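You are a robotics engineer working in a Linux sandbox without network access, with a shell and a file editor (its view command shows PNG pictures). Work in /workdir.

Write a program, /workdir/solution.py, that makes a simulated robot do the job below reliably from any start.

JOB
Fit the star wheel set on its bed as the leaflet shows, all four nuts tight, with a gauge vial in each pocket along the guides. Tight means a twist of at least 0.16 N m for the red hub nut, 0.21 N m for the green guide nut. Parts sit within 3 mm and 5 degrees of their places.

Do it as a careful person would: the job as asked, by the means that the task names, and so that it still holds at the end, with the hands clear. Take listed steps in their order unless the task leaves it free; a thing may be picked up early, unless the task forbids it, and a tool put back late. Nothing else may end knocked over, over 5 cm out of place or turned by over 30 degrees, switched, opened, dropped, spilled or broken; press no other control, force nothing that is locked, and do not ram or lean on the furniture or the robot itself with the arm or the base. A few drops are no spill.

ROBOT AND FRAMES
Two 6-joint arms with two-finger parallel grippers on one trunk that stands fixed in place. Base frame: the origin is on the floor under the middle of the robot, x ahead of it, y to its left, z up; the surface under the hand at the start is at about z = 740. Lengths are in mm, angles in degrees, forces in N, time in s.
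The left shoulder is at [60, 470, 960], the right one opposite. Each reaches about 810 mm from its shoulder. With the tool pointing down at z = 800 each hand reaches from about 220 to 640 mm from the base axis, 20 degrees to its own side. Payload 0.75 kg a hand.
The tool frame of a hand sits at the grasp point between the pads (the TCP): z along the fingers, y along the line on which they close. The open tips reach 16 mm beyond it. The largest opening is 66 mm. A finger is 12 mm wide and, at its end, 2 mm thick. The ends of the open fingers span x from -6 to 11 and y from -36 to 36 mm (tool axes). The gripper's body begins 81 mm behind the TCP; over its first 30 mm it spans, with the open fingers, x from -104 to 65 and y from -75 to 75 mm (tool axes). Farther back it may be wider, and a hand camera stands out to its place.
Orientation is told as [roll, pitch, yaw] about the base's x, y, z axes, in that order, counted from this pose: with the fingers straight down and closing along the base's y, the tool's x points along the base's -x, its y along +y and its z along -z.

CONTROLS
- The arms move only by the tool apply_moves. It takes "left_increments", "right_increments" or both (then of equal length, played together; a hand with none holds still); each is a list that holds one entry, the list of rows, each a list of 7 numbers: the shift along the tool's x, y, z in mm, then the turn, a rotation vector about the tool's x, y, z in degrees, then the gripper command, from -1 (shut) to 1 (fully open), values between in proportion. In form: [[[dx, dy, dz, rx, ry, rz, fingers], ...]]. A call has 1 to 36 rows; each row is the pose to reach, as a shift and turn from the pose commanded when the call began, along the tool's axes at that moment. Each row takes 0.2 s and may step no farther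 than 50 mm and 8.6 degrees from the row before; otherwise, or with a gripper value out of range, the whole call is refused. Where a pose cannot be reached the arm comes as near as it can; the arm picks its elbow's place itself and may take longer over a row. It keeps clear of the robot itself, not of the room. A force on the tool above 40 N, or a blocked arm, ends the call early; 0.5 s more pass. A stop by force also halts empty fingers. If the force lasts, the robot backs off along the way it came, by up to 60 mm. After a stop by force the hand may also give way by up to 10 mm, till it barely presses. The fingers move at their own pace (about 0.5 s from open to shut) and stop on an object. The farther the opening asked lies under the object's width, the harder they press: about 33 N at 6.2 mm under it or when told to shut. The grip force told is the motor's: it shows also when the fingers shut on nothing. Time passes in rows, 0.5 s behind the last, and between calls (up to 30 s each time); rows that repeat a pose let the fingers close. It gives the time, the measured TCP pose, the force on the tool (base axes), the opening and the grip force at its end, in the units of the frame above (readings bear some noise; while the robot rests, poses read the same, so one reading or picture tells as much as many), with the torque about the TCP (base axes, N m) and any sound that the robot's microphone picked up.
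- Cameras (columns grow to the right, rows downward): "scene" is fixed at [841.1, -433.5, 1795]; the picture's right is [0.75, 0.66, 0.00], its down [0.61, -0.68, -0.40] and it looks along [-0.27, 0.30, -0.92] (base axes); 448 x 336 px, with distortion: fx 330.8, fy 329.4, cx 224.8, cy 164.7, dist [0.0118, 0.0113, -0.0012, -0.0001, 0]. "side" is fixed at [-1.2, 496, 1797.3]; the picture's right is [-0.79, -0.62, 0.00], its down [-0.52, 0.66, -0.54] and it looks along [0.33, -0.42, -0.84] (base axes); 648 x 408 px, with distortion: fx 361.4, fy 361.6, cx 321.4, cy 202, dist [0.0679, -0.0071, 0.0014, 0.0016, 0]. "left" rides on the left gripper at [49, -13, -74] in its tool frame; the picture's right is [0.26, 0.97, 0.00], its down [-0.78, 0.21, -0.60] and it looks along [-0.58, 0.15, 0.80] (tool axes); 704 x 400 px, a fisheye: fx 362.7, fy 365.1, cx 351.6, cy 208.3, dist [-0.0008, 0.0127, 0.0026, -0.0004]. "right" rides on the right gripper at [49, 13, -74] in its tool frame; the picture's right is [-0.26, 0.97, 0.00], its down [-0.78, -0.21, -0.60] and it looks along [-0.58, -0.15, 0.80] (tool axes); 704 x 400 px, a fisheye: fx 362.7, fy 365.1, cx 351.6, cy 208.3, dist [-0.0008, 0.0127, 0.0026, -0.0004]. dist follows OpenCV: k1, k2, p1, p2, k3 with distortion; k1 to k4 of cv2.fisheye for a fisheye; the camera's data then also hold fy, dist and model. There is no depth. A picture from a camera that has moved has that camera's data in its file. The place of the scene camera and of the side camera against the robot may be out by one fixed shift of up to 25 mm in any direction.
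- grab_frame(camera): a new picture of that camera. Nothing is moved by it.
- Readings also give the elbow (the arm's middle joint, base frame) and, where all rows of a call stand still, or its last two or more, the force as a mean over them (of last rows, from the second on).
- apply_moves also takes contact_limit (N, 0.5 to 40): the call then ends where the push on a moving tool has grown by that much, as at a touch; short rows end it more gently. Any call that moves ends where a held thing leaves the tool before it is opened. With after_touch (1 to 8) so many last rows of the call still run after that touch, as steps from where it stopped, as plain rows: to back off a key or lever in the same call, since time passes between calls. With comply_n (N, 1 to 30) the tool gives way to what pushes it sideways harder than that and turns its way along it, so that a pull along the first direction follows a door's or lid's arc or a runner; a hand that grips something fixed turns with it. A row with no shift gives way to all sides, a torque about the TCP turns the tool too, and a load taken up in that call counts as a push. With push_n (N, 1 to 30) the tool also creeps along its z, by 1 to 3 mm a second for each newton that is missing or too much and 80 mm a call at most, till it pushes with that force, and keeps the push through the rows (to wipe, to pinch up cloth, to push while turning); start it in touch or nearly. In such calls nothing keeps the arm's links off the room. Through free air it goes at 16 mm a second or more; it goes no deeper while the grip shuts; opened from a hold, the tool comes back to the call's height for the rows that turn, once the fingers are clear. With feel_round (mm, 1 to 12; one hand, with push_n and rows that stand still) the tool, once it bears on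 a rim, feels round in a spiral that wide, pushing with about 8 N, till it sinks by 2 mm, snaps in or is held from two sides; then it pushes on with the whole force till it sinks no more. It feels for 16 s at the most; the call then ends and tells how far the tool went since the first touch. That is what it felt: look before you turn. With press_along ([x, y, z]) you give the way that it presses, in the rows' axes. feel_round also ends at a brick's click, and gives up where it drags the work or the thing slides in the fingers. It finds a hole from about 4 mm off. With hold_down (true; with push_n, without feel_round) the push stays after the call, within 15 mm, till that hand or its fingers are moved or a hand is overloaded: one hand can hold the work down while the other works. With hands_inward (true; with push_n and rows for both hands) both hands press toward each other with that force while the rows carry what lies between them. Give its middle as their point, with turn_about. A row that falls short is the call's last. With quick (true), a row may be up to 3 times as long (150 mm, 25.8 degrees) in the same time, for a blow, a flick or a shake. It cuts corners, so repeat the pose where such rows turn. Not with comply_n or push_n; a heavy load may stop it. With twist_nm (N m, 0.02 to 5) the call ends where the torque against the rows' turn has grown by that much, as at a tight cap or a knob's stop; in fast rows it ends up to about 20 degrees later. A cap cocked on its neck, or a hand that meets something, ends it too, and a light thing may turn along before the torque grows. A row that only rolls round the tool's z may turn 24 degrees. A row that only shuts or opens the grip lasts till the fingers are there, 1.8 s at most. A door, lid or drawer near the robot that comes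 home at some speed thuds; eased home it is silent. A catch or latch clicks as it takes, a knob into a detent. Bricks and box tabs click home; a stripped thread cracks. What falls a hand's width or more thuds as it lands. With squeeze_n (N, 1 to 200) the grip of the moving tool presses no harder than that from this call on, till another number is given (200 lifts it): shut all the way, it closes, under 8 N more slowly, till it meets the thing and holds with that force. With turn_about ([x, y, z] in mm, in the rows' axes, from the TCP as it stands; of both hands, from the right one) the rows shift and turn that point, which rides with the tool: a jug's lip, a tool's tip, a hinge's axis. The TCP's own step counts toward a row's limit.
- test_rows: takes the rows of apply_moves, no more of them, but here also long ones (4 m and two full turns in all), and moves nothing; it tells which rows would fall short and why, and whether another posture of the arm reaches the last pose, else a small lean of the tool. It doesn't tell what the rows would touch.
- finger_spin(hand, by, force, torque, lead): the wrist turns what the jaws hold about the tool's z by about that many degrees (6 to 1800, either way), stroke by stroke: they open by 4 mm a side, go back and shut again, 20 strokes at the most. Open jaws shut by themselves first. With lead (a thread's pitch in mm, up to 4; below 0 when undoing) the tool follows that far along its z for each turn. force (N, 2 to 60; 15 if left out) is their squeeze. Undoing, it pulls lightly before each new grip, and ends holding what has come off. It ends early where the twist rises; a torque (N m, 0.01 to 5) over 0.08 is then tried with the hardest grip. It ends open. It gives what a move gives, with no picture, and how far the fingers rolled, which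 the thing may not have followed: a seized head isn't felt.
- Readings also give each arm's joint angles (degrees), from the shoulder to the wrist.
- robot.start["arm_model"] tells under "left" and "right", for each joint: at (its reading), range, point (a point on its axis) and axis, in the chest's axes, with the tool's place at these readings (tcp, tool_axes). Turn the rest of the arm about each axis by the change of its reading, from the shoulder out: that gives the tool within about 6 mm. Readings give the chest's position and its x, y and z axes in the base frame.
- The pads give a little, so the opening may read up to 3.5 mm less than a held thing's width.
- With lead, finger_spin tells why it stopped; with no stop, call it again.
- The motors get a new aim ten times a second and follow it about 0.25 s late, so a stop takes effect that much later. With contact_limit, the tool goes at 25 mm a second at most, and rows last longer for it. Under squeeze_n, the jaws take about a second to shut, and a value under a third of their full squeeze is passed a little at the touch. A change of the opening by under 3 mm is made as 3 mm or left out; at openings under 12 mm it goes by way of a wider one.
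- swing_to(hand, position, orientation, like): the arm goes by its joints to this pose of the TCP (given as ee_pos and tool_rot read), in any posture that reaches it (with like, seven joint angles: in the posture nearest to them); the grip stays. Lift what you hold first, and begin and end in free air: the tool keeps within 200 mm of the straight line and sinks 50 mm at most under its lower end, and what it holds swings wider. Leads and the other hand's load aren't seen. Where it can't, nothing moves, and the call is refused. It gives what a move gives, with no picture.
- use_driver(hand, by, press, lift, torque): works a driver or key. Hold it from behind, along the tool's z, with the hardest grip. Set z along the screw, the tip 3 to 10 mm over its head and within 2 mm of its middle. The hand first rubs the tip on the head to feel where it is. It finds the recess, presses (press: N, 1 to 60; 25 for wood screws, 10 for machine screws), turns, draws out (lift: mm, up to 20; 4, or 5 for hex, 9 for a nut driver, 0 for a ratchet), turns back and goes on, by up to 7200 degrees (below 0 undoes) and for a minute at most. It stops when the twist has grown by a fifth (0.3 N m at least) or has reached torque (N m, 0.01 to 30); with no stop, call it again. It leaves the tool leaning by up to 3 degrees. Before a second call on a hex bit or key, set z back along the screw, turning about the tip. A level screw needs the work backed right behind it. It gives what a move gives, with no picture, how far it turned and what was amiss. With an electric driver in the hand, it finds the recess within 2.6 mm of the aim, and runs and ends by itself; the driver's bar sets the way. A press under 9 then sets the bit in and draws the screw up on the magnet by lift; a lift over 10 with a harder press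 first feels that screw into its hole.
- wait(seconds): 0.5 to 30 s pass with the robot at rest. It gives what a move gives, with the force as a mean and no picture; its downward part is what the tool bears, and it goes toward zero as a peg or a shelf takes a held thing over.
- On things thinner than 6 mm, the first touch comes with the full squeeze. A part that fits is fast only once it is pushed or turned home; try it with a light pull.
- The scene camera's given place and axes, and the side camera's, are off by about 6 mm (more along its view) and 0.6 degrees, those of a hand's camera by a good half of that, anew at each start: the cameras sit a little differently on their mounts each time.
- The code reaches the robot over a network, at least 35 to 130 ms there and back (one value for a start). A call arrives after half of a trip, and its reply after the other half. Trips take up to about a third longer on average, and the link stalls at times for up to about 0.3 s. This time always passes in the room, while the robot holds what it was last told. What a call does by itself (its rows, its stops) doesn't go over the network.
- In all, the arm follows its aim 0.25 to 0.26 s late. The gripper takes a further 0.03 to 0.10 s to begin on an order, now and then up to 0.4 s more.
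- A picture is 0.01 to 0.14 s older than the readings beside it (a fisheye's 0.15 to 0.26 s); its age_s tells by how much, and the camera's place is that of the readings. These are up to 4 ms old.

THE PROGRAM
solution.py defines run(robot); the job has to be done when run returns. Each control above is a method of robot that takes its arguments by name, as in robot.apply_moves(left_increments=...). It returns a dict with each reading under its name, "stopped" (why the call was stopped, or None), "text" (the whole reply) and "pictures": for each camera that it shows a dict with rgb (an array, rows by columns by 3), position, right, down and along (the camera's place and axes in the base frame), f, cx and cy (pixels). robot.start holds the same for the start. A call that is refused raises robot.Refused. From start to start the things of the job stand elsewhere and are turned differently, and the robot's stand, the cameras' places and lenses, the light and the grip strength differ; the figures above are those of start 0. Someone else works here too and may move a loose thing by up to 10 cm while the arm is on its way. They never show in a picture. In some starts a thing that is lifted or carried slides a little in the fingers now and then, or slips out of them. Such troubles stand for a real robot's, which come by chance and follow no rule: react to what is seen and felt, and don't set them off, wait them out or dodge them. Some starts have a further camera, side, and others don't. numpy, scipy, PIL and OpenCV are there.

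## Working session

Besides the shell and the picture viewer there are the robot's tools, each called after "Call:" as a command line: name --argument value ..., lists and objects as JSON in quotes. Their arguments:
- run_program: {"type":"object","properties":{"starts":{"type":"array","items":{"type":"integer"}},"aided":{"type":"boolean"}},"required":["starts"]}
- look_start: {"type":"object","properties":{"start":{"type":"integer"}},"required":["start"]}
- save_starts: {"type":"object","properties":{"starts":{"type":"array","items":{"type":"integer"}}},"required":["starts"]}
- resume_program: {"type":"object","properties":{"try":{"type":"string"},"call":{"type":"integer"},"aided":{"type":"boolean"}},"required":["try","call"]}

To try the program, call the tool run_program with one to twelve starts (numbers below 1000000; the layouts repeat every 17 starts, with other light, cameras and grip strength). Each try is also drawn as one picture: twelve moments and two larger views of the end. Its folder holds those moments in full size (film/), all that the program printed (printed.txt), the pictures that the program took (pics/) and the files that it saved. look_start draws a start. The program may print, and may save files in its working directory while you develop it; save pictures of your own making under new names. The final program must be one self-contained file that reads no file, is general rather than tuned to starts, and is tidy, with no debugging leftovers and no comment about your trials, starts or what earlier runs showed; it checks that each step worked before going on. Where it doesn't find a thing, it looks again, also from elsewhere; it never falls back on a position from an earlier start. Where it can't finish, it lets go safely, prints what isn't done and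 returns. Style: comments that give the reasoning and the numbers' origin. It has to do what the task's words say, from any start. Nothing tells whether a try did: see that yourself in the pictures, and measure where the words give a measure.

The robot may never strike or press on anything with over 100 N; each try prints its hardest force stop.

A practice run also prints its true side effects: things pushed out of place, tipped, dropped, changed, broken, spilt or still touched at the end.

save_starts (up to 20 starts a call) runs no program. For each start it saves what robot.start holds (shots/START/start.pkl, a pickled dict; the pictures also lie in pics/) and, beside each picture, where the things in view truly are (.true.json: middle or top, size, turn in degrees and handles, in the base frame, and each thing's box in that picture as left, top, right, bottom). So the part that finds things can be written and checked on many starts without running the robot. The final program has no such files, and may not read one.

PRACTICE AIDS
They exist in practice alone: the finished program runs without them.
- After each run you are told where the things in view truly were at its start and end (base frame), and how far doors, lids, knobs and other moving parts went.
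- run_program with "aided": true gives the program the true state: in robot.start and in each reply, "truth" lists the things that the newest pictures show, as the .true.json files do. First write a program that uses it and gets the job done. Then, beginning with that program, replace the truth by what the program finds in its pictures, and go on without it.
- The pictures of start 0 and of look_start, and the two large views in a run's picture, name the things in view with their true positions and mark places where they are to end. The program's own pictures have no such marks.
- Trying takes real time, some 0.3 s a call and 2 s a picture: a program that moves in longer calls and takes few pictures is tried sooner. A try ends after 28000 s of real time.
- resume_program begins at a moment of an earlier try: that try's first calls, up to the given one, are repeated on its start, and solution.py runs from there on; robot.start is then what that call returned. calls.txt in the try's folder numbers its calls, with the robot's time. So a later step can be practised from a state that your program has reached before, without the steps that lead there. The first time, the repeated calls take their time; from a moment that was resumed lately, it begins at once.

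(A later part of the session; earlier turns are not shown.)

```bash
cd /workdir && ls -la . src dev tools && wc -l src/*.py dev/*.py && cat src/00_head.py src/10_geometry.py src/20_shapes.py
```

```text
.:
total 92
drwxr-xr-x 11 agent agent  4096 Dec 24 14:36 .
drwxr-xr-x 22 root  root   4096 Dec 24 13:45 ..
drwxr-xr-x  2 agent agent  4096 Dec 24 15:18 dev
drwxr-xr-x  3 agent agent  4096 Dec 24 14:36 old
drwxr-xr-x  2 agent agent  4096 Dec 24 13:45 pics
drwxr-xr-x 31 agent agent  4096 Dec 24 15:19 runs
drwxr-xr-x 23 agent agent  4096 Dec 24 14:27 shots
-rw-r--r--  1 agent agent 46888 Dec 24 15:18 solution.py
drwxr-xr-x  2 agent agent  4096 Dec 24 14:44 src
drwxr-xr-x  3 agent agent  4096 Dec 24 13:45 start0
drwxr-xr-x  2 agent agent  4096 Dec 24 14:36 tools
drwxr-xr-x  2 agent agent  4096 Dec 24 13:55 view

dev:
total 176
drwxr-xr-x  2 agent agent  4096 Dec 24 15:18 .
drwxr-xr-x 11 agent agent  4096 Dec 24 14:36 ..
-rw-r--r--  1 agent agent  2535 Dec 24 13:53 base0.py
-rw-r--r--  1 agent agent  2436 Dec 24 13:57 base1.py
-rw-r--r--  1 agent agent 39839 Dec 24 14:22 bedfits.pkl
-rw-r--r--  1 agent agent  2876 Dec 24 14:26 beds.pkl
-rw-r--r--  1 agent agent  1126 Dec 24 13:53 e1.py
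-rw-r--r--  1 agent agent   768 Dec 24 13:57 e2.py
-rw-r--r--  1 agent agent  1700 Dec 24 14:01 e3.py
-rw-r--r--  1 agent agent  1774 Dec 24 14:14 e4.py
-rw-r--r--  1 agent agent  1740 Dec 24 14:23 e5.py
-rw-r--r--  1 agent agent  3474 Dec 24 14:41 h.py
-rw-r--r--  1 agent agent  1953 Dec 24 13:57 kin.py
-rw-r--r--  1 agent agent  2231 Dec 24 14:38 lib.py
-rw-r--r--  1 agent agent  1129 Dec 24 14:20 mounts.pkl
-rw-r--r--  1 agent agent  3821 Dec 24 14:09 t.py
-rw-r--r--  1 agent agent  4283 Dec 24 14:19 t2.py
-rw-r--r--  1 agent agent   749 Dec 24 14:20 t3.py
-rw-r--r--  1 agent agent  1531 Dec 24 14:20 t4.py
-rw-r--r--  1 agent agent  1597 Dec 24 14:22 t5.py
-rw-r--r--  1 agent agent  1339 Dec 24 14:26 t6.py
-rw-r--r--  1 agent agent  1459 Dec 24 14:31 t7.py
-rw-r--r--  1 agent agent  2584 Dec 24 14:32 t8.py
-rw-r--r--  1 agent agent   791 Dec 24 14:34 t9.py
-rw-r--r--  1 agent agent  1002 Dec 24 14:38 u1.py
-rw-r--r--  1 agent agent   628 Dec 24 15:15 u2.py
-rw-r--r--  1 agent agent  3187 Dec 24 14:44 x0.py
-rw-r--r--  1 agent agent  1180 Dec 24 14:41 x1.py
-rw-r--r--  1 agent agent  1431 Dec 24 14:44 x2.py
-rw-r--r--  1 agent agent   988 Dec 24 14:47 x3.py
-rw-r--r--  1 agent agent  1052 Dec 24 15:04 x4.py
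-rw-r--r--  1 agent agent   814 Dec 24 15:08 x5.py
-rw-r--r--  1 agent agent   813 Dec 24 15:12 x6.py
-rw-r--r--  1 agent agent   942 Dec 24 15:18 x7.py

src:
total 60
drwxr-xr-x  2 agent agent  4096 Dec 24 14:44 .
drwxr-xr-x 11 agent agent  4096 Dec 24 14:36 ..
-rw-r--r--  1 agent agent   286 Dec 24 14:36 00_head.py
-rw-r--r--  1 agent agent  2286 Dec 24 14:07 10_geometry.py
-rw-r--r--  1 agent agent  5494 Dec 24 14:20 20_shapes.py
-rw-r--r--  1 agent agent 10519 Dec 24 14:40 30_vision.py
-rw-r--r--  1 agent agent  3948 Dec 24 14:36 40_parts.py
-rw-r--r--  1 agent agent  2572 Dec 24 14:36 45_kinematics.py
-rw-r--r--  1 agent agent  3770 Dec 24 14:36 50_belief.py
-rw-r--r--  1 agent agent  7755 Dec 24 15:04 60_arm.py
-rw-r--r--  1 agent agent  2655 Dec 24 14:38 70_world.py

tools:
total 28
drwxr-xr-x  2 agent agent 4096 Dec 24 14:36 .
drwxr-xr-x 11 agent agent 4096 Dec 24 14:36 ..
-rw-r--r--  1 agent agent  225 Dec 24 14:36 build.py
-rw-r--r--  1 agent agent 1683 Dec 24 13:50 cam.py
-rw-r--r--  1 agent agent  848 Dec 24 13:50 o.py
-rw-r--r--  1 agent agent  515 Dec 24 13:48 sheet.py
-rw-r--r--  1 agent agent  822 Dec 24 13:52 v.py
   12 src/00_head.py
   87 src/10_geometry.py
  109 src/20_shapes.py
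  179 src/30_vision.py
   78 src/40_parts.py
   50 src/45_kinematics.py
   90 src/50_belief.py
  146 src/60_arm.py
   59 src/70_world.py
   38 dev/base0.py
   40 dev/base1.py
   18 dev/e1.py
   16 dev/e2.py
   26 dev/e3.py
   37 dev/e4.py
   31 dev/e5.py
   58 dev/h.py
   31 dev/kin.py
   30 dev/lib.py
   45 dev/t.py
   73 dev/t2.py
   14 dev/t3.py
   26 dev/t4.py
   23 dev/t5.py
   21 dev/t6.py
   17 dev/t7.py
   33 dev/t8.py
   14 dev/t9.py
   14 dev/u1.py
   12 dev/u2.py
   47 dev/x0.py
   18 dev/x1.py
   21 dev/x2.py
   18 dev/x3.py
   14 dev/x4.py
   14 dev/x5.py
   15 dev/x6.py
   15 dev/x7.py
 1589 total
"""Fits the star wheel set on its bed."""
import math
from collections import namedtuple
from functools import cached_property

import cv2
import numpy as np
from scipy.ndimage import maximum_filter1d
from scipy.optimize import lsq_linear
from scipy.spatial.transform import Rotation


# ---------------------------------------------------------------------------------------------
# Frames.  A pose is a 4 x 4 matrix, lengths are in mm and angles in degrees.
# ---------------------------------------------------------------------------------------------

X, Y, Z = np.eye(3)
TOOL_DOWN = np.diag([-1.0, 1.0, -1.0])  # the tool's axes at roll = pitch = yaw = 0


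def turn(vector):
    return Rotation.from_rotvec(vector, degrees=True).as_matrix()


def turn_of(matrix):
    return Rotation.from_matrix(matrix).as_rotvec(degrees=True)


def about(axis, angle):
    """The turn about the x (0), y (1) or z (2) axis."""
    c, s = math.cos(math.radians(angle)), math.sin(math.radians(angle))
    i, j = (axis + 1) % 3, (axis + 2) % 3
    matrix = np.eye(3)
    matrix[i, i], matrix[i, j], matrix[j, i], matrix[j, j] = c, -s, s, c
    return matrix


def pose(place=(0, 0, 0), axes=None):
    frame = np.eye(4)
    frame[:3, 3] = place
    if axes is not None:
        frame[:3, :3] = axes
    return frame


def upright(x, y, z, yaw=0.0):
    return pose((x, y, z), about(2, yaw))


def inverse(frame):
    return pose(-frame[:3, :3].T @ frame[:3, 3], frame[:3, :3].T)


def moved(frame, points):
    return np.asarray(points, float) @ frame[:3, :3].T + frame[:3, 3]


def shifted(frame, by):
    return pose(frame[:3, 3] + by, frame[:3, :3])


def nudge(six):
    """The pose of a shift (first three numbers) and a rotation vector (last three)."""
    return pose(six[:3], turn(six[3:]))


def gap(goal, now):
    """The shift and the turn, in the outer frame's axes, that lead from one pose to another."""
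    return np.r_[goal[:3, 3] - now[:3, 3], turn_of(goal[:3, :3] @ now[:3, :3].T)]


def yaw_of(frame):
    return math.degrees(math.atan2(frame[1, 0] - frame[0, 1], frame[0, 0] + frame[1, 1]))


def tilt_of(frame):
    return math.degrees(math.acos(np.clip(frame[2, 2], -1, 1)))


def bearing(vector):
    return math.degrees(math.atan2(vector[1], vector[0]))


def heading(angle):
    return about(2, angle)[:, 0]


def wrap(angle, period=360.0):
    return (angle + period / 2) % period - period / 2


def unit(vectors):
    return vectors / (np.linalg.norm(vectors, axis=-1, keepdims=True) + 1e-12)


def length(vector):
    return float(np.linalg.norm(vector))


# ---------------------------------------------------------------------------------------------
# Solids: their edges as a camera sees them, and what they hide.
# ---------------------------------------------------------------------------------------------

def arc(radius, start=0.0, end=360.0, middle=(0, 0), count=48):
    angles = np.radians(np.linspace(start, end, count, endpoint=abs(end - start) < 360))
    return np.c_[np.cos(angles), np.sin(angles)] * radius + middle


def box(x0, x1, y0, y1):
    return np.array([(x0, y0), (x1, y0), (x1, y1), (x0, y1)], float)


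def level(outline, z):
    return np.c_[outline, np.full(len(outline), z)]


def wall(rings, spacing):
    """Samples of the edges of a wall through rising rings: point, step, both faces' normals."""
    rings = np.array(rings)
    ahead = np.roll(rings, -1, 1)
    faces = unit(np.cross(ahead[:-1] + ahead[1:] - rings[:-1] - rings[1:], rings[1:] + ahead[1:] - rings[:-1] - ahead[:-1]))
    cap = np.tile(Z, (1, rings.shape[1], 1))
    capped = np.concatenate([-cap, faces, cap])
    around = np.concatenate([rings, ahead - rings, capped[:-1], capped[1:]], 2).reshape(-1, 12)
    upward = np.concatenate([rings[:-1], rings[1:] - rings[:-1], np.roll(faces, 1, 1), faces], 2).reshape(-1, 12)
    edges = np.vstack([around, upward])
    counts = np.ceil(np.linalg.norm(edges[:, 3:6], axis=1) / spacing).astype(int)
    samples = np.repeat(edges, counts, 0)
    samples[:, 3:6] /= np.repeat(counts, counts)[:, None]
    samples[:, :3] += samples[:, 3:6] * (np.concatenate([np.arange(n) for n in counts]) + 0.5)[:, None]
    return samples


class Solid:
    """An anticlockwise outline, scaled along z by a profile of (scale, z), with upright holes."""

    CELL = 0.25  # of the raster that tells how far a point lies from the outline
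    RIM = 40  # that raster's border, in cells

    def __init__(self, outline, profile, holes=(), at=(0, 0), spacing=1.0):
        self.at = np.array([*at, 0.0])
        self.scales, self.heights = np.array(profile, float).T
        self.size = self.scales.max()
        walls = [wall([level(outline * scale, z) for scale, z in profile], spacing)]
        walls += [wall([level(hole[::-1], z) for z in self.heights[[0, -1]]], spacing) for hole in holes]
        self.edges = np.vstack(walls)
        self.edges[:, :3] += self.at
        self.low = np.r_[outline.min(0) * self.size, self.heights[0]]
        self.high = np.r_[outline.max(0) * self.size, self.heights[-1]]
        self.corner = self.low[:2] - self.RIM * self.CELL
        cells = ((self.high[:2] - self.low[:2]) / self.CELL).astype(int) + 2 * self.RIM
        mask = np.zeros(cells[::-1], np.uint8)
        for k, line in enumerate([outline * self.size, *holes]):
            cv2.fillPoly(mask, [np.round((line - self.corner) / self.CELL * 16).astype(np.int32)], int(k == 0), shift=4)
        self.field = self.CELL * (cv2.distanceTransform(1 - mask, cv2.DIST_L2, 5) - cv2.distanceTransform(mask, cv2.DIST_L2, 5))

    def distance(self, points):
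        """About how far points lie outside the solid (below 0: inside)."""
        points = points - self.at
        scale = np.interp(points[..., 2], self.heights, self.scales) / self.size
        cell = (points[..., :2] / scale[..., None] - self.corner) / self.CELL
        kept = np.clip(cell, 0, np.array(self.field.shape[::-1]) - 1)
        index = (kept + 0.5).astype(int)
        aside = scale * (self.field[index[..., 1], index[..., 0]] + self.CELL * np.linalg.norm(cell - kept, axis=-1))
        above = np.maximum(self.heights[0] - points[..., 2], points[..., 2] - self.heights[-1])
        return np.where((aside > 0) & (above > 0), np.hypot(aside, above), np.maximum(aside, above))

    def hides(self, eye, points):
        """Whether the solid lies between the eye and each point."""
        way = eye - points
        safe = np.where(np.abs(way) < 1e-9, 1e-9, way)
        ends = np.stack([(self.low + self.at - points) / safe, (self.high + self.at - points) / safe])
        enter, leave = np.maximum(ends.min(0).max(1), 0), np.minimum(ends.max(0).min(1), 1)
        hidden = enter < leave
        if hidden.any():
            steps = np.linspace(enter[hidden], leave[hidden], 20, axis=1)[..., None]
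            hidden[hidden] = (self.distance(points[hidden, None] + way[hidden, None] * steps) < -0.5).any(1)
        return hidden


def lathe(profile, bore=None, at=(0, 0)):
    """A turned solid from (radius, z) pairs."""
    return Solid(arc(1.0), profile, [arc(bore, count=32)] if bore else [], at)


class Shape:
    """A rigid thing made of solids, its origin in the middle of its underside."""

    SHARP = math.cos(math.radians(50))  # flatter creases show too faintly to be relied on

    def __init__(self, *solids):
        self.solids = solids
        self.edges = np.vstack([solid.edges for solid in solids])
        self.sharp = (self.edges[:, 6:9] * self.edges[:, 9:12]).sum(1) < self.SHARP

    def contours(self, eye):
        """Points and steps of the outlines and creases that face the eye."""
        sight = eye - self.edges[:, :3]
        first, second = (self.edges[:, 6:9] * sight).sum(1) > 0, (self.edges[:, 9:12] * sight).sum(1) > 0
        return self.edges[(first != second) | (self.sharp & first), :6]

    def hides(self, eye, points):
        return np.any([solid.hides(eye, points) for solid in self.solids], 0)

    def distance(self, points):
        return np.min([solid.distance(points) for solid in self.solids], 0)
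```

```bash
cd /workdir && cat src/30_vision.py src/40_parts.py
```

```text
# ---------------------------------------------------------------------------------------------
# Pictures, and fitting known shapes to their edges.
# ---------------------------------------------------------------------------------------------

class View:
    """One picture with its lens.  Points are given in the camera's own frame."""

    BINS = 8  # of the edges' directions

    def __init__(self, picture):
        self.rgb = picture["rgb"]
        self.focal = np.array([picture["f"], picture.get("fy", picture["f"])])
        self.centre = np.array([picture["cx"], picture["cy"]])
        self.dist = np.array(picture.get("dist", np.zeros(5)), float)
        self.fisheye = picture.get("model") == "fisheye"
        self.told = pose(picture["position"], Rotation.from_matrix(np.array([picture[k] for k in ("right", "down", "along")]).T).as_matrix())
        self.size = np.array(self.rgb.shape[1::-1])
        self.blind = np.zeros(self.rgb.shape[:2], bool)  # where the hand's own fingers are
        self.smooth = cv2.GaussianBlur(self.rgb.astype(np.float32), (0, 0), 0.8)

    def pixels(self, points):
        k = self.dist
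        if self.fisheye:
            off = np.hypot(points[..., 0], points[..., 1]) + 1e-9
            angle = np.arctan2(off, points[..., 2])
            bent = angle * np.polyval([k[3], k[2], k[1], k[0], 1], np.minimum(angle, 1.4) ** 2)
            return self.centre + self.focal * points[..., :2] * (bent / off)[..., None]
        x, y = (points[..., i] / np.maximum(points[..., 2], 1e-6) for i in (0, 1))
        r2 = x * x + y * y
        gain = np.polyval([k[4], k[1], k[0], 1], np.minimum(r2, 3))
        return self.centre + self.focal * np.stack([x * gain + 2 * k[2] * x * y + k[3] * (r2 + 2 * x * x),
                                                    y * gain + 2 * k[3] * x * y + k[2] * (r2 + 2 * y * y)], -1)

    def rays(self, pixels):
        pixels = np.array(pixels, float).reshape(-1, 1, 2)
        lens = np.array([[self.focal[0], 0, self.centre[0]], [0, self.focal[1], self.centre[1]], [0, 0, 1]])
        flat = (cv2.fisheye if self.fisheye else cv2).undistortPoints(pixels, lens, self.dist)[:, 0]
        return unit(np.c_[flat, np.ones(len(flat))])

    def open_at(self, pixels, margin=3):
        """Whether pixels lie in the picture and clear of the fingers."""
        inside = ((pixels >= margin) & (pixels < self.size - 1 - margin)).all(-1)
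        return inside & ~self.at(self.blind, pixels)

    def at(self, image, pixels):
        index = np.clip(np.round(pixels), 0, self.size - 1).astype(int)
        return image[index[..., 1], index[..., 0]]

    @cached_property
    def slopes(self):
        return [cv2.Sobel(self.smooth, cv2.CV_32F, dx, 1 - dx, scale=1 / 8) for dx in (1, 0)]

    @cached_property
    def grain(self):
        """The slope that noise alone gives: most of a picture is plain table and wall."""
        return max(0.35, float(np.median(np.sqrt((self.slopes[0] ** 2 + self.slopes[1] ** 2).mean(2))[~self.blind])))

    @cached_property
    def edge_maps(self):
        """For each direction, how near an edge of that direction is, less the clutter around."""
        gx, gy = self.slopes
        xx, yy, xy = (cv2.GaussianBlur(m.mean(2), (0, 0), 0.7) for m in (gx * gx, gy * gy, gx * gy))
        angle, strength = 0.5 * np.arctan2(2 * xy, xx - yy), np.sqrt(np.hypot(xx - yy, 2 * xy))
        v, u = np.indices(angle.shape, np.float32)
        ridge = (strength > 2 * self.grain) & ~self.blind
        for side in (-1, 1):
            ridge &= strength >= cv2.remap(strength, u + side * np.cos(angle), v + side * np.sin(angle), cv2.INTER_LINEAR)
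        maps = []
        for k in range(self.BINS):
            chosen = ridge & (np.abs(wrap(angle - k * np.pi / self.BINS, np.pi)) < np.pi / self.BINS)
            near = np.exp(-cv2.distanceTransform((~chosen).astype(np.uint8), cv2.DIST_L2, 3) ** 2 / (2 * 2.5 ** 2))
            maps.append(near - cv2.blur(near, (25, 25)))
        return np.array(maps)

    def edges_across(self, pixels, normals, reach):
        """Offsets and weights of the edges met along each normal within reach pixels."""
        offsets = np.arange(-reach - 1, reach + 1.1, 0.5)
        spots = (pixels[:, None] + normals[:, None] * offsets[:, None]).astype(np.float32)
        tangents = (normals[:, ::-1] * (-1, 1)).astype(np.float32)[:, None]
        gx, gy = (sum(cv2.remap(slope, spots + side * tangents, None, cv2.INTER_CUBIC, borderMode=cv2.BORDER_REPLICATE)
                      for side in (-1.5, 0, 1.5)) / 3 for slope in self.slopes)
        nx, ny = normals[:, 0, None, None], normals[:, 1, None, None]
        across, along = np.sqrt(((gx * nx + gy * ny) ** 2).mean(2)), np.sqrt(((gy * nx - gx * ny) ** 2).mean(2))
        before, here, after = across[:, :-2], across[:, 1:-1], across[:, 2:]
        peak = (here > before) & (here >= after) & (along[:, 1:-1] < 0.6 * here) & self.open_at(spots[:, 1:-1], 2)
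        place = offsets[1:-1] + 0.25 * (before - after) / np.minimum(before - 2 * here + after, -1e-6) * peak
        # Faint edges count nearly as much as strong ones once they stand out of the grain, but
        # the halo of a strong edge right beside them does not.
        weight = peak * here ** 2 / (here ** 2 + (2.5 * self.grain) ** 2) * np.sqrt(here / (maximum_filter1d(here, 13, axis=1) + 1e-6))
        best = np.argsort(-weight, 1)[:, :6]
        return np.take_along_axis(place, best, 1), np.take_along_axis(weight, best, 1)


Fit = namedtuple("Fit", "pose state information score share seen")


def sighted(view, shape, frame, blockers=(), most=700):
    """The visible contour of a shape with this pose in the camera: points and steps, in its axes."""
    found = shape.contours(inverse(frame)[:3, 3])
    points = moved(frame, found[:, :3])
    found = found[view.open_at(view.pixels(points)) & (points[:, 2] > 10)]
    if len(found):
        # One sample in two pixels of contour is all the picture holds.
        ends = [view.pixels(moved(frame, found[:, :3] + k * found[:, 3:])) for k in (0, 1)]
        run = np.cumsum(np.linalg.norm(ends[1] - ends[0], axis=1))
        found = found[np.unique((run / max(2.0, run[-1] / (1.5 * most))).astype(int), return_index=True)[1]]
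    for blocker, place in [(shape, frame), *blockers]:
        found = found[~blocker.hides(inverse(place)[:3, 3], moved(inverse(place) @ frame, found[:, :3]))]
    return found[:, :3], found[:, 3:]


def fit(view, shape, guess, root, blockers=()):
    """Fits a shape to the picture's edges; None where too little of it is in view.

    guess is its pose in the camera, and may be off by nudge(root @ state) for a state of six
    standard normal numbers.  The result holds the pose, that state with its information matrix,
    a score, the share of the contour that lies on edges, and the number of samples.
    """
    def placed(state):
        return guess @ nudge(root @ state)

    def linear(state, points, steps):
        pixels = view.pixels(moved(placed(state), points))
        normals = unit(view.pixels(moved(placed(state), points + 0.1 * steps)) - pixels)[:, ::-1] * (-1, 1)
        flow = np.stack([view.pixels(moved(placed(state + 0.01 * e), points)) - pixels for e in np.eye(6)], -1) / 0.01
        return pixels, normals, flow

    def refine(state, contour, widths):
        pixels, normals, flow = linear(state, *contour)
        slope = (flow * normals[..., None]).sum(1)
        offsets, weights = view.edges_across(pixels, normals, math.ceil(2.2 * widths[0]))
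        step = np.zeros(6)
        for width in widths:
            for _ in range(4):
                # Each sample is drawn to the edges near it; 0.15 stands for "no edge here".
                pull = weights * np.exp(-0.5 * ((offsets - (slope @ step)[:, None]) / width) ** 2)
                trust = pull.sum(1) / (pull.sum(1) + 0.15)
                target = (pull * offsets).sum(1) / (pull.sum(1) + 1e-9)
                # Neighbouring samples err alike, so each counts for a fifth.
                weighted = slope.T * (0.2 * trust / width ** 2)
                information = weighted @ slope + np.eye(6)
                step = np.linalg.solve(information, weighted @ target - state)
        support = (weights * np.exp(-0.5 * (offsets - (slope @ step)[:, None]) ** 2)).max(1)
        state = state + step
        return Fit(placed(state), state, information, 0.2 * support.sum() - 0.15 * state @ state, support.mean(), len(support))

    def voted(state, contour):
        """The states near this one that shift the whole contour onto the most edges."""
        pixels, normals, flow = linear(state, *contour)
        search = int(min(90, 3 * np.linalg.norm(flow.mean(0), 2)))
        if search <= 5:
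            return [state]
        grid = np.arange(-search, search + 1, 2)
        shifts = np.stack(np.meshgrid(grid, grid), -1)
        bins = np.round(np.arctan2(normals[:, 1], normals[:, 0]) / np.pi * view.BINS).astype(int) % view.BINS
        spots = np.clip(np.round(pixels).astype(int) + shifts[:, :, None], 0, view.size - 1)
        votes = view.edge_maps[bins, spots[..., 1], spots[..., 0]].sum(-1)
        peaks = np.argwhere(votes == cv2.dilate(votes, np.ones((3, 3))))
        peaks = peaks[np.argsort(-votes[tuple(peaks.T)])[:3 + search // 30]]
        flow = flow.reshape(-1, 6)
        solve = np.linalg.solve(flow.T @ flow / len(pixels) + 4 * np.eye(6), flow.T / len(pixels))
        return [state] + [state + solve @ np.tile(shifts[tuple(peak)], len(pixels)) for peak in peaks]

    contour = sighted(view, shape, guess, blockers, 300)
    if len(contour[0]) < 15:
        return None
    # Edges draw a contour in from about 4 pixels.  Where the doubt turns or swells it by more,
    # the search begins on both sides as well.
    _, normals, flow = linear(np.zeros(6), *contour)
    _, sizes, ways = np.linalg.svd(((flow - flow.mean(0)) * normals[..., None]).sum(1) / len(flow) ** 0.5, full_matrices=False)
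    seeds = [np.zeros(6)] + [side * way for size, way in zip(sizes[:2], ways) if size > 2.5 for side in (-1.3, 1.3)]
    starts = [start for seed in seeds for start in voted(seed, contour)]
    found = max((refine(refine(state, contour, (4.0, 3.0)).state, contour, (2.5, 1.8, 1.2)) for state in starts), key=lambda f: f.score)
    for widths in ((2.0, 1.4, 1.0), (1.0, 0.8)):
        contour = sighted(view, shape, found.pose, blockers)
        if len(contour[0]) < 15:
            return None
        found = refine(found.state, contour, widths)
    return found


# ---------------------------------------------------------------------------------------------
# The set and the hand.  All sizes are measured on them in pictures of the hand cameras.
# ---------------------------------------------------------------------------------------------

TABLE = 740.0
PLATE = 10.0  # the bed's thickness
# The bed's frame lies on the plate under the shaft, x toward the middle post.
POSTS = [88 * heading(angle) for angle in (0, 90, -90)]
POST_TOP, SHAFT_TOP = 59.2, 72.0
BED = Shape(Solid(box(-80.2, 114.6, -120, 120), [(1, -10.8), (1, -0.5)]),
            Solid(box(-1, 1, -1, 1), [(7, 0), (7, 47.6), (4.3, 55)]),
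            lathe([(3.2, 55), (3.2, SHAFT_TOP)]),
            *(lathe(profile, at=post[:2]) for post in POSTS for profile in ([(10, 0), (10, 12)], [(4, 12), (4, POST_TOP)])))


def wheel_shape():
    """A disc of radius 64 with eight pockets of radius 16 on radius 58, a boss and a square hole."""
    lip = math.degrees(math.acos((64 ** 2 + 58 ** 2 - 16 ** 2) / (2 * 64 * 58)))
    mouth = math.degrees(math.acos((16 ** 2 + 58 ** 2 - 64 ** 2) / (2 * 16 * 58)))
    outline = []
    for angle in np.arange(22.5, 360, 45):
        outline += [arc(64, angle - 45 + lip, angle - lip, count=4)[:-1],
                    arc(16, angle + 180 + mouth, angle + 180 - mouth, 58 * heading(angle)[:2], 15)[:-1]]
    square = [box(-7.4, 7.4, -7.4, 7.4)]
    return Shape(Solid(np.vstack(outline), [(1, 0), (1, 10)], square), Solid(arc(22), [(1, 10), (1, 22)], square))


def nut_shape(radius, lobes):
    """A knob with six lobes, the first along x, on a round foot."""
    outline = arc(1, count=72) * (1 + lobes * np.cos(np.arange(72) * np.pi / 6))[:, None]
    return Shape(lathe([(11, 0), (11, 9)]), Solid(outline, [(radius, 9), (radius, 22.6), (radius - 1.6, 26)]),
                 lathe([(7, 26), (7, 26.2)]))


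WHEEL = wheel_shape()
GUIDE = Shape(Solid(np.vstack([arc(100, -99, 99, count=60), arc(74, 99, -99, count=60)]), [(1, 0), (1, 10)],
                    [arc(4.5, middle=post[:2], count=24) for post in POSTS]))
COLLAR = Shape(lathe([(21, 0), (21, 12)], bore=10.7))
SPACER = Shape(lathe([(10, 0), (10, 12)], bore=4.5))
RED_NUT, GREEN_NUT = nut_shape(20.2, 0.06), nut_shape(13.7, 0.07)
VIAL = Shape(lathe([(14, 0), (15, 1.5), (15, 42), (13.6, 48.7), (8.4, 52.7), (8.4, 58.5)]), lathe([(9.8, 58.5), (9.8, 62)]))

# Cuts through a finger from its root to its tip: z, then x from and to, then y from and to,
# counted outward from half the opening.
FINGER = np.array([(-81, -29, 14, 9, 24), (-67, -29, 26.5, 7.8, 22.7), (-60, -27, 30, 7.1, 22.6), (-53, -25, 29.5, 6.5, 22.4),
                   (-46, -22.6, 25, 5.8, 22.4), (-38, -19.9, 19.8, 5.1, 22.4), (15.3, -1.7, 8.3, 0.25, 2)])


def finger_rings(opening, side):
    return np.array([level(box(x0, x1, *sorted(side * (opening / 2 + np.array([y0, y1])))), z) for z, x0, x1, y0, y1 in FINGER])


class FingerTips:
    """The outlines of the fingers' wedges, in the form that fit takes."""

    def __init__(self, opening):
        edges = np.vstack([wall(finger_rings(opening, side)[-2:], 0.5) for side in (-1, 1)])
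        self.edges, self.sharp = edges[edges[:, 2] > -30], False

    contours = Shape.contours

    @staticmethod
    def hides(eye, points):
        return np.zeros(len(points), bool)


def finger_mask(view, tool, opening):
    """The pixels that the fingers cover, the tool's pose being given in the camera."""
    mask = np.zeros(view.blind.shape, np.uint8)
    for side in (-1, 1):
        rings = finger_rings(opening, side)
        rings = np.concatenate([rings[:-2], np.linspace(rings[-2], rings[-1], 8)])
        for pair in zip(rings, rings[1:]):
            rim = np.linspace(pair, np.roll(pair, 1, 1), 5).reshape(-1, 3)
            cv2.fillConvexPoly(mask, cv2.convexHull(np.round(view.pixels(moved(tool, rim))).astype(np.int32)), 1)
    return cv2.dilate(mask, cv2.getStructuringElement(cv2.MORPH_ELLIPSE, (7, 7))) > 0
```

```bash
cd /workdir && cat src/45_kinematics.py src/50_belief.py
```

```text
# ---------------------------------------------------------------------------------------------
# An arm's links, from robot.start["arm_model"].  Its six angles are those of the waist, the
# shoulder, the elbow, the forearm's roll, the wrist's bend and the wrist's roll.
# ---------------------------------------------------------------------------------------------

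UPPER_ARM = np.array([59.55, 0.0, 300.0])
FOREARM, HAND = 300.0, 199.74
LOWEST, HIGHEST = np.array([-175, -104, 2, -175, -105, -175.0]), np.array([175, 70, 178, 175, 126, 175.0])


def links(angles):
    """The joints' points and axes, and the tool's pose, all from the shoulder."""
    waist = about(2, angles[0])
    elbow = waist @ about(1, angles[1]) @ UPPER_ARM
    forearm = waist @ about(1, angles[1] + angles[2] - 90)
    wrist = elbow + FOREARM * forearm[:, 0]
    rolled = forearm @ about(0, angles[3])
    hand = rolled @ about(1, angles[4]) @ about(0, angles[5])
    return (np.array([0 * Z, 0 * Z, elbow, wrist, wrist, wrist]),
            np.array([Z, waist[:, 1], waist[:, 1], forearm[:, 0], rolled[:, 1], hand[:, 0]]),
            pose(wrist + HAND * hand[:, 0], hand @ about(1, 90)))


def rates(angles, point):
    """How a point on the tool shifts and turns for a degree of each joint (6 x 6)."""
    points, axes, _ = links(angles)
    return np.c_[np.radians(np.cross(axes, point - points)), axes].T


def angles_for(tool):
    """The angles that put the tool there, elbow up and forearm rolled the least; None if too far."""
    wrist = tool[:3, 3] - HAND * tool[:3, 2]
    span, upper = length(wrist), length(UPPER_ARM)
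    if not 150 < span < upper + FOREARM:
        return None
    crank = math.degrees(math.atan2(UPPER_ARM[0], UPPER_ARM[2]))
    lift = math.degrees(math.acos((span ** 2 + upper ** 2 - FOREARM ** 2) / (2 * upper * span)) + math.asin(wrist[2] / span))
    bend = math.degrees(math.acos((span ** 2 - upper ** 2 - FOREARM ** 2) / (2 * upper * FOREARM)))
    waist, shoulder, elbow = bearing(wrist), 90 - crank - lift, bend + crank
    rest = (about(2, waist) @ about(1, shoulder + elbow - 90)).T @ tool[:3, :3] @ about(1, -90)
    side = 1 if rest[2, 0] <= 0 else -1
    return np.array([waist, shoulder, elbow, bearing(side * np.array([-rest[2, 0], rest[1, 0]])),
                     side * math.degrees(math.acos(np.clip(rest[0, 0], -1, 1))), bearing(side * rest[0, [2, 1]])])


def tool_axes(azimuth, lean):
    """The fingers point along azimuth, lean away from straight down, and close level."""
    return about(2, azimuth) @ about(1, -lean) @ TOOL_DOWN


# ---------------------------------------------------------------------------------------------
# What is believed: a tree of frames (arms, cameras, bed, parts) under one Kalman filter.  The
# joints read some degrees off, so every sighting corrects the arm as well as the thing seen.
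# ---------------------------------------------------------------------------------------------

class Belief:
    # No sighting is better than the shapes are known: mm, then degrees.
    FLOOR = np.array([0.1, 0.1, 0.1, 0.05, 0.05, 0.05])

    def __init__(self):
        self.frames = []
        self.cover = np.zeros((0, 0))  # the covariance of all frames' errors, six numbers each

    def enrol(self, frame):
        self.frames.append(frame)
        self.cover = np.pad(self.cover, (0, 6))
        return slice(len(self.cover) - 6, len(self.cover))

    def slopes(self, camera, thing):
        """How each error of the belief shows in the thing's pose as the camera sees it."""
        slopes, place = np.zeros((6, len(self.cover))), thing.pose()
        for frame, sign in ((thing, 1), (camera, -1)):
            while frame:
                slopes[:, frame.slot] += sign * frame.effect(place)
                frame = frame.parent
        return slopes

    def root(self, slopes):
        return np.linalg.cholesky(slopes @ self.cover @ slopes.T + np.diag(self.FLOOR ** 2))

    def adopt(self, slopes, found):
        """Takes in a fit that was made with these slopes' root."""
        gain = np.linalg.solve(self.root(slopes), slopes @ self.cover).T
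        self.cover = self.cover - gain @ (np.eye(6) - np.linalg.inv(found.information)) @ gain.T
        change = gain @ found.state
        for frame in self.frames:
            frame.correct(change[frame.slot])


class Frame:
    """A pose on a parent frame (None: the room), unsure by sigma along and about its own axes."""

    def __init__(self, belief, parent, local, sigma):
        self.belief, self.slot = belief, belief.enrol(self)
        self.parent, self.local = parent, local
        self.doubt(sigma, kept=0)

    def pose(self):
        return self.parent.pose() @ self.local if self.parent else self.local

    def put(self, parent, place, sigma):
        """Hangs the frame on another parent; place is its pose in the room."""
        self.parent, self.local = parent, inverse(parent.pose()) @ place if parent else place
        self.doubt(sigma, kept=0)

    def doubt(self, sigma, kept=1.0):
        """Keeps this share of the frame's error so far, and adds a new one."""
        cover = self.belief.cover
        cover[self.slot] *= kept
        cover[:, self.slot] *= kept
        cover[self.slot, self.slot] += np.diag(np.square(sigma))

    def effect(self, place):
        """How this frame's error shifts and turns a pose that rides on it, in that pose's axes."""
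        relative = inverse(place) @ self.pose()
        axes, arm = relative[:3, :3], relative[:3, 3]
        return np.block([[axes, np.radians(np.cross(arm, axes.T)).T], [0 * axes, axes]])

    def correct(self, error):
        self.local = self.local @ nudge(error)


class Joints(Frame):
    """An arm's links.  Their error is the six amounts by which the joints read too little."""

    def __init__(self, belief, base, sigma):
        self.read, self.offsets = np.zeros(6), np.zeros(6)
        super().__init__(belief, base, None, sigma)

    def pose(self, read=None):
        return self.parent.pose() @ links((self.read if read is None else read) + self.offsets)[2]

    def effect(self, place):
        place = inverse(self.parent.pose()) @ place
        return np.kron(np.eye(2), place[:3, :3].T) @ rates(self.read + self.offsets, place[:3, 3])

    def correct(self, error):
        self.offsets = self.offsets + error
```

```bash
cd /workdir && cat src/60_arm.py src/70_world.py
```

```text
# ---------------------------------------------------------------------------------------------
# Moving an arm.  Goals are joint readings, so that each joint's friction can be allowed for.
# ---------------------------------------------------------------------------------------------

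OPEN = 66.0


class Arm:
    # Command less reading at which each joint comes to rest after turning up or down: friction,
    # and in the shoulder and the elbow the arm's weight.
    LAG_UP = np.array([0.14, -0.45, 0.1, 0.15, 0.1, 0.2])
    LAG_DOWN = np.array([-0.13, -2.85, -0.7, -0.18, -0.37, -0.2])
    SLACK = np.array([0.02, 0.08, 0.06, 0.15, 0.08, 0.15])  # smaller turns aren't tried
    # What the offsets don't explain; it changes over about 20 degrees of joint travel.
    WANDER = np.array([0.6, 0.6, 0.6, 0.2, 0.2, 0.2])

    def __init__(self, robot, belief, side):
        self.robot, self.side = robot, side
        self.sign = 1 if side == "left" else -1
        self.signs = np.array([-1, 1, 1, -1, 1, -1]) if side == "left" else np.ones(6)
        self.shoulder = pose((60, 470 * self.sign, 960))
        self.base = Frame(belief, None, self.shoulder, (4, 4, 2, 0.4, 0.4, 0.2))
        self.joints = Joints(belief, self.base, (1.1, 0.5, 0.6, 3.2, 2, 3.5))
        self.tool = Frame(belief, self.joints, pose(), self.WANDER)
        self.take(robot.start)
        mount = inverse(self.shoulder @ links(self.read)[2]) @ View(robot.start["pictures"][side]).told
        self.camera = Frame(belief, self.tool, mount, (3.5, 3.5, 5, 0.35, 0.35, 0.35))
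        self.command, self.grip = self.read, OPEN
        self.in_step = False  # whether self.command is what the robot counts rows from
        self.held = None

    @property
    def read(self):
        return self.joints.read

    def take(self, reply):
        """Notes a reply's readings."""
        reading = {key[len(self.side) + 1:]: value for key, value in reply.items() if key.startswith(self.side + "_")}
        self.opening, self.force, self.torque = reading["width"], np.array(reading["wrist_force"]), np.array(reading["torque"])
        # The angles are told to a tenth of a degree, a millimetre at the hand; the pose is finer.
        angles = np.delete(reading["joint angles"], 2) * self.signs
        tool = links(angles)[2]
        told = inverse(self.shoulder) @ pose(reading["ee_pos"], Rotation.from_euler("xyz", reading["tool_rot"], degrees=True).as_matrix() @ TOOL_DOWN)
        angles = angles + np.linalg.lstsq(np.vstack([rates(angles, tool[:3, 3]), np.eye(6)]), np.r_[gap(told, tool), np.zeros(6)])[0]
        kept = math.exp(-np.abs(angles - self.read).max() / 20)
        self.tool.local = nudge(kept * gap(self.tool.local, pose()))
        self.tool.doubt(self.WANDER * math.sqrt(1 - kept ** 2), kept)
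        self.joints.read = angles

    def tool_at(self, read):
        return self.joints.pose(read) @ self.tool.local

    def reading_for(self, tool):
        """The joint readings at which the tool truly has this pose; None if it is too far."""
        angles = angles_for(inverse(self.base.pose()) @ tool @ inverse(self.tool.local))
        return None if angles is None else angles - self.joints.offsets

    def _commands(self, path, trim=False):
        """The commands that take the joints along a path of readings."""
        at, command = self.read, self.command
        up, down = self.LAG_UP, self.LAG_DOWN
        if trim:  # a joint that has stuck at a greater lag needs that lag again
            up, down = np.maximum(up, command - at), np.minimum(down, command - at)
        for goal in path:
            moving = np.abs(goal - at) > self.SLACK
            command = np.where(moving, goal + np.where(goal > at, up, down), command)
            command = np.clip(command, LOWEST + 0.05, HIGHEST - 0.05)
            at = np.where(moving, goal, at)
            yield command

    def _swing(self, command):
        tool = self.shoulder @ links(command)[2]
        rot = Rotation.from_matrix(tool[:3, :3] @ TOOL_DOWN).as_euler("xyz", degrees=True)
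        self.take(self.robot.swing_to(hand=self.side, position=tool[:3, 3].tolist(), orientation=rot.tolist(),
                                      like=np.insert(command * self.signs, 2, 0).tolist()))
        self.command, self.in_step = command, True

    def swing(self, goal):
        """Goes to these readings by the joints."""
        self._swing(next(self._commands([goal])))

    def play(self, commands, grips=None, **limits):
        """Runs through joint commands, one row each unless that would be too long a step."""
        if not self.in_step:
            self._swing(np.clip(self.read + (self.LAG_UP + self.LAG_DOWN) / 2, LOWEST + 0.05, HIGHEST - 0.05))
        queue = list(zip(commands, grips or [self.grip] * len(commands)))
        while queue:
            back, rows, row = inverse(links(self.command)[2]), [], np.zeros(6)
            while queue and len(rows) < 36:
                command, self.grip = queue[0]
                # A row may step 50 mm and 8.6 degrees.
                for count in range(1, 100):
                    between = self.command + (command - self.command) / count
                    step = gap(back @ links(between)[2], pose()) - row
                    if length(step[:3]) < 40 and length(step[3:]) < 8.4 and np.abs(between - self.command).max() < 18:
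                        break
                if count == 1:
                    queue.pop(0)
                self.command, row = between, row + step
                rows.append([*row.tolist(), float(np.clip(2 * self.grip / OPEN - 1, -1, 1))])
            reply = self.robot.apply_moves(**{self.side + "_increments": [rows]}, **limits)
            self.take(reply)
            if reply["stopped"] or "out of reach" in reply["text"]:
                self.in_step = False
                return reply["stopped"]
        return None

    def follow(self, path, trim=False, **limits):
        """Goes along a path of joint readings."""
        return self.play(list(self._commands(path, trim)), **limits)

    def set_grip(self, opening, **limits):
        return self.play([self.command] * 3, [opening] * 3, **limits)

    def rest(self, seconds=0.5):
        self.take(self.robot.wait(seconds=seconds))

    def look(self):
        """A picture, taken once the arm has settled, since it is older than the readings."""
        self.rest()
        view = View(self.robot.grab_frame(camera=self.side)["pictures"][self.side])
        view.blind = finger_mask(view, inverse(self.camera.local), self.opening)
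        return view

    def solve(self, goal, point, seed, looseness):
        """The readings near seed that bring the tool nearest to a pose.

        looseness tells what counts alike: shifts of a point of the tool sideways and upward, turns
        about the level and the upright axes, and the shoulder's turn.
        """
        sideways, upward, tilt, yaw, shoulder = looseness
        weights = 1 / np.array([sideways, sideways, upward, tilt, tilt, yaw])
        stay = 1 / np.array([20, shoulder, 20, 20, 20, 20])
        base = self.base.pose()
        goal, read = goal @ pose(point), seed.copy()
        for _ in range(12):
            now = self.tool_at(read) @ pose(point)
            slopes = np.kron(np.eye(2), base[:3, :3]) @ rates(read + self.joints.offsets, moved(inverse(base), now[:3, 3]))
            step = lsq_linear(np.vstack([slopes * weights[:, None], np.diag(stay)]), np.r_[gap(goal, now) * weights, (seed - read) * stay],
                              (np.maximum(LOWEST - read, -10), np.minimum(HIGHEST - self.LAG_UP - read, 10).clip(0)), method="bvls").x
            read = read + step
            if np.abs(step).max() < 0.01:
                break
        return read


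# ---------------------------------------------------------------------------------------------
# The things on the table, and keeping track of them.
# ---------------------------------------------------------------------------------------------

# period: the turn after which a part looks the same (0: round).
Kind = namedtuple("Kind", "name shape count height radius period")
KINDS = {kind.name: kind for kind in (
    Kind("bed", BED, 1, SHAFT_TOP, 166, 360),
    Kind("guide", GUIDE, 2, 10, 100, 360),
    Kind("wheel", WHEEL, 2, 22, 64, 90),
    Kind("vial", VIAL, 4, 62, 15, 0),
    Kind("red nut", RED_NUT, 1, 26, 21.5, 60),
    Kind("green nut", GREEN_NUT, 3, 26, 14.7, 60),
    Kind("spacer", SPACER, 3, 12, 10, 0),
    Kind("collar", COLLAR, 1, 12, 21, 0))}


class Thing(Frame):
    def __init__(self, belief, kind, place, sigma):
        super().__init__(belief, None, place, sigma)
        self.kind, self.shape = kind, kind.shape
        self.fitted = False


class World:
    def __init__(self, robot):
        self.robot, self.belief = robot, Belief()
        self.arms = [Arm(robot, self.belief, side) for side in ("left", "right")]
        self.things = []
        self.bed = None

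    def add(self, kind, place, sigma):
        self.things.append(Thing(self.belief, kind, place, sigma))
        return self.things[-1]

    def match(self, arm, view, thing, shape=None, tries=((0, 0, 0, 0, 0, 0),)):
        """Fits a thing where it is believed to be.  Gives the fit and the slopes to adopt it by."""
        back = inverse(arm.camera.pose())
        slopes = self.belief.slopes(arm.camera, thing)
        blockers = [(other.shape, back @ other.pose()) for other in self.things if other is not thing and shape is None]
        return fit(view, shape or thing.shape, back @ thing.pose(), self.belief.root(slopes), blockers), slopes

    def observe(self, arm, view, thing, least=0.55, shape=None):
        """Corrects the belief by what a picture shows of a thing; tells whether it is there."""
        found, slopes = self.match(arm, view, thing, shape)
        # 22 is what six standard normal numbers' squares exceed once in a thousand times.
        if not found or found.share < least or found.state @ found.state > 22:
            return False
        self.belief.adopt(slopes, found)
        return True

    def find_fingers(self, arm, view):
        """Sets the camera's mount right by the fingertips in a picture."""
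        view.blind[:] = False
        seen = self.observe(arm, view, arm.tool, 0.8, FingerTips(arm.opening))
        view.blind = finger_mask(view, inverse(arm.camera.local), arm.opening)
        return seen
```

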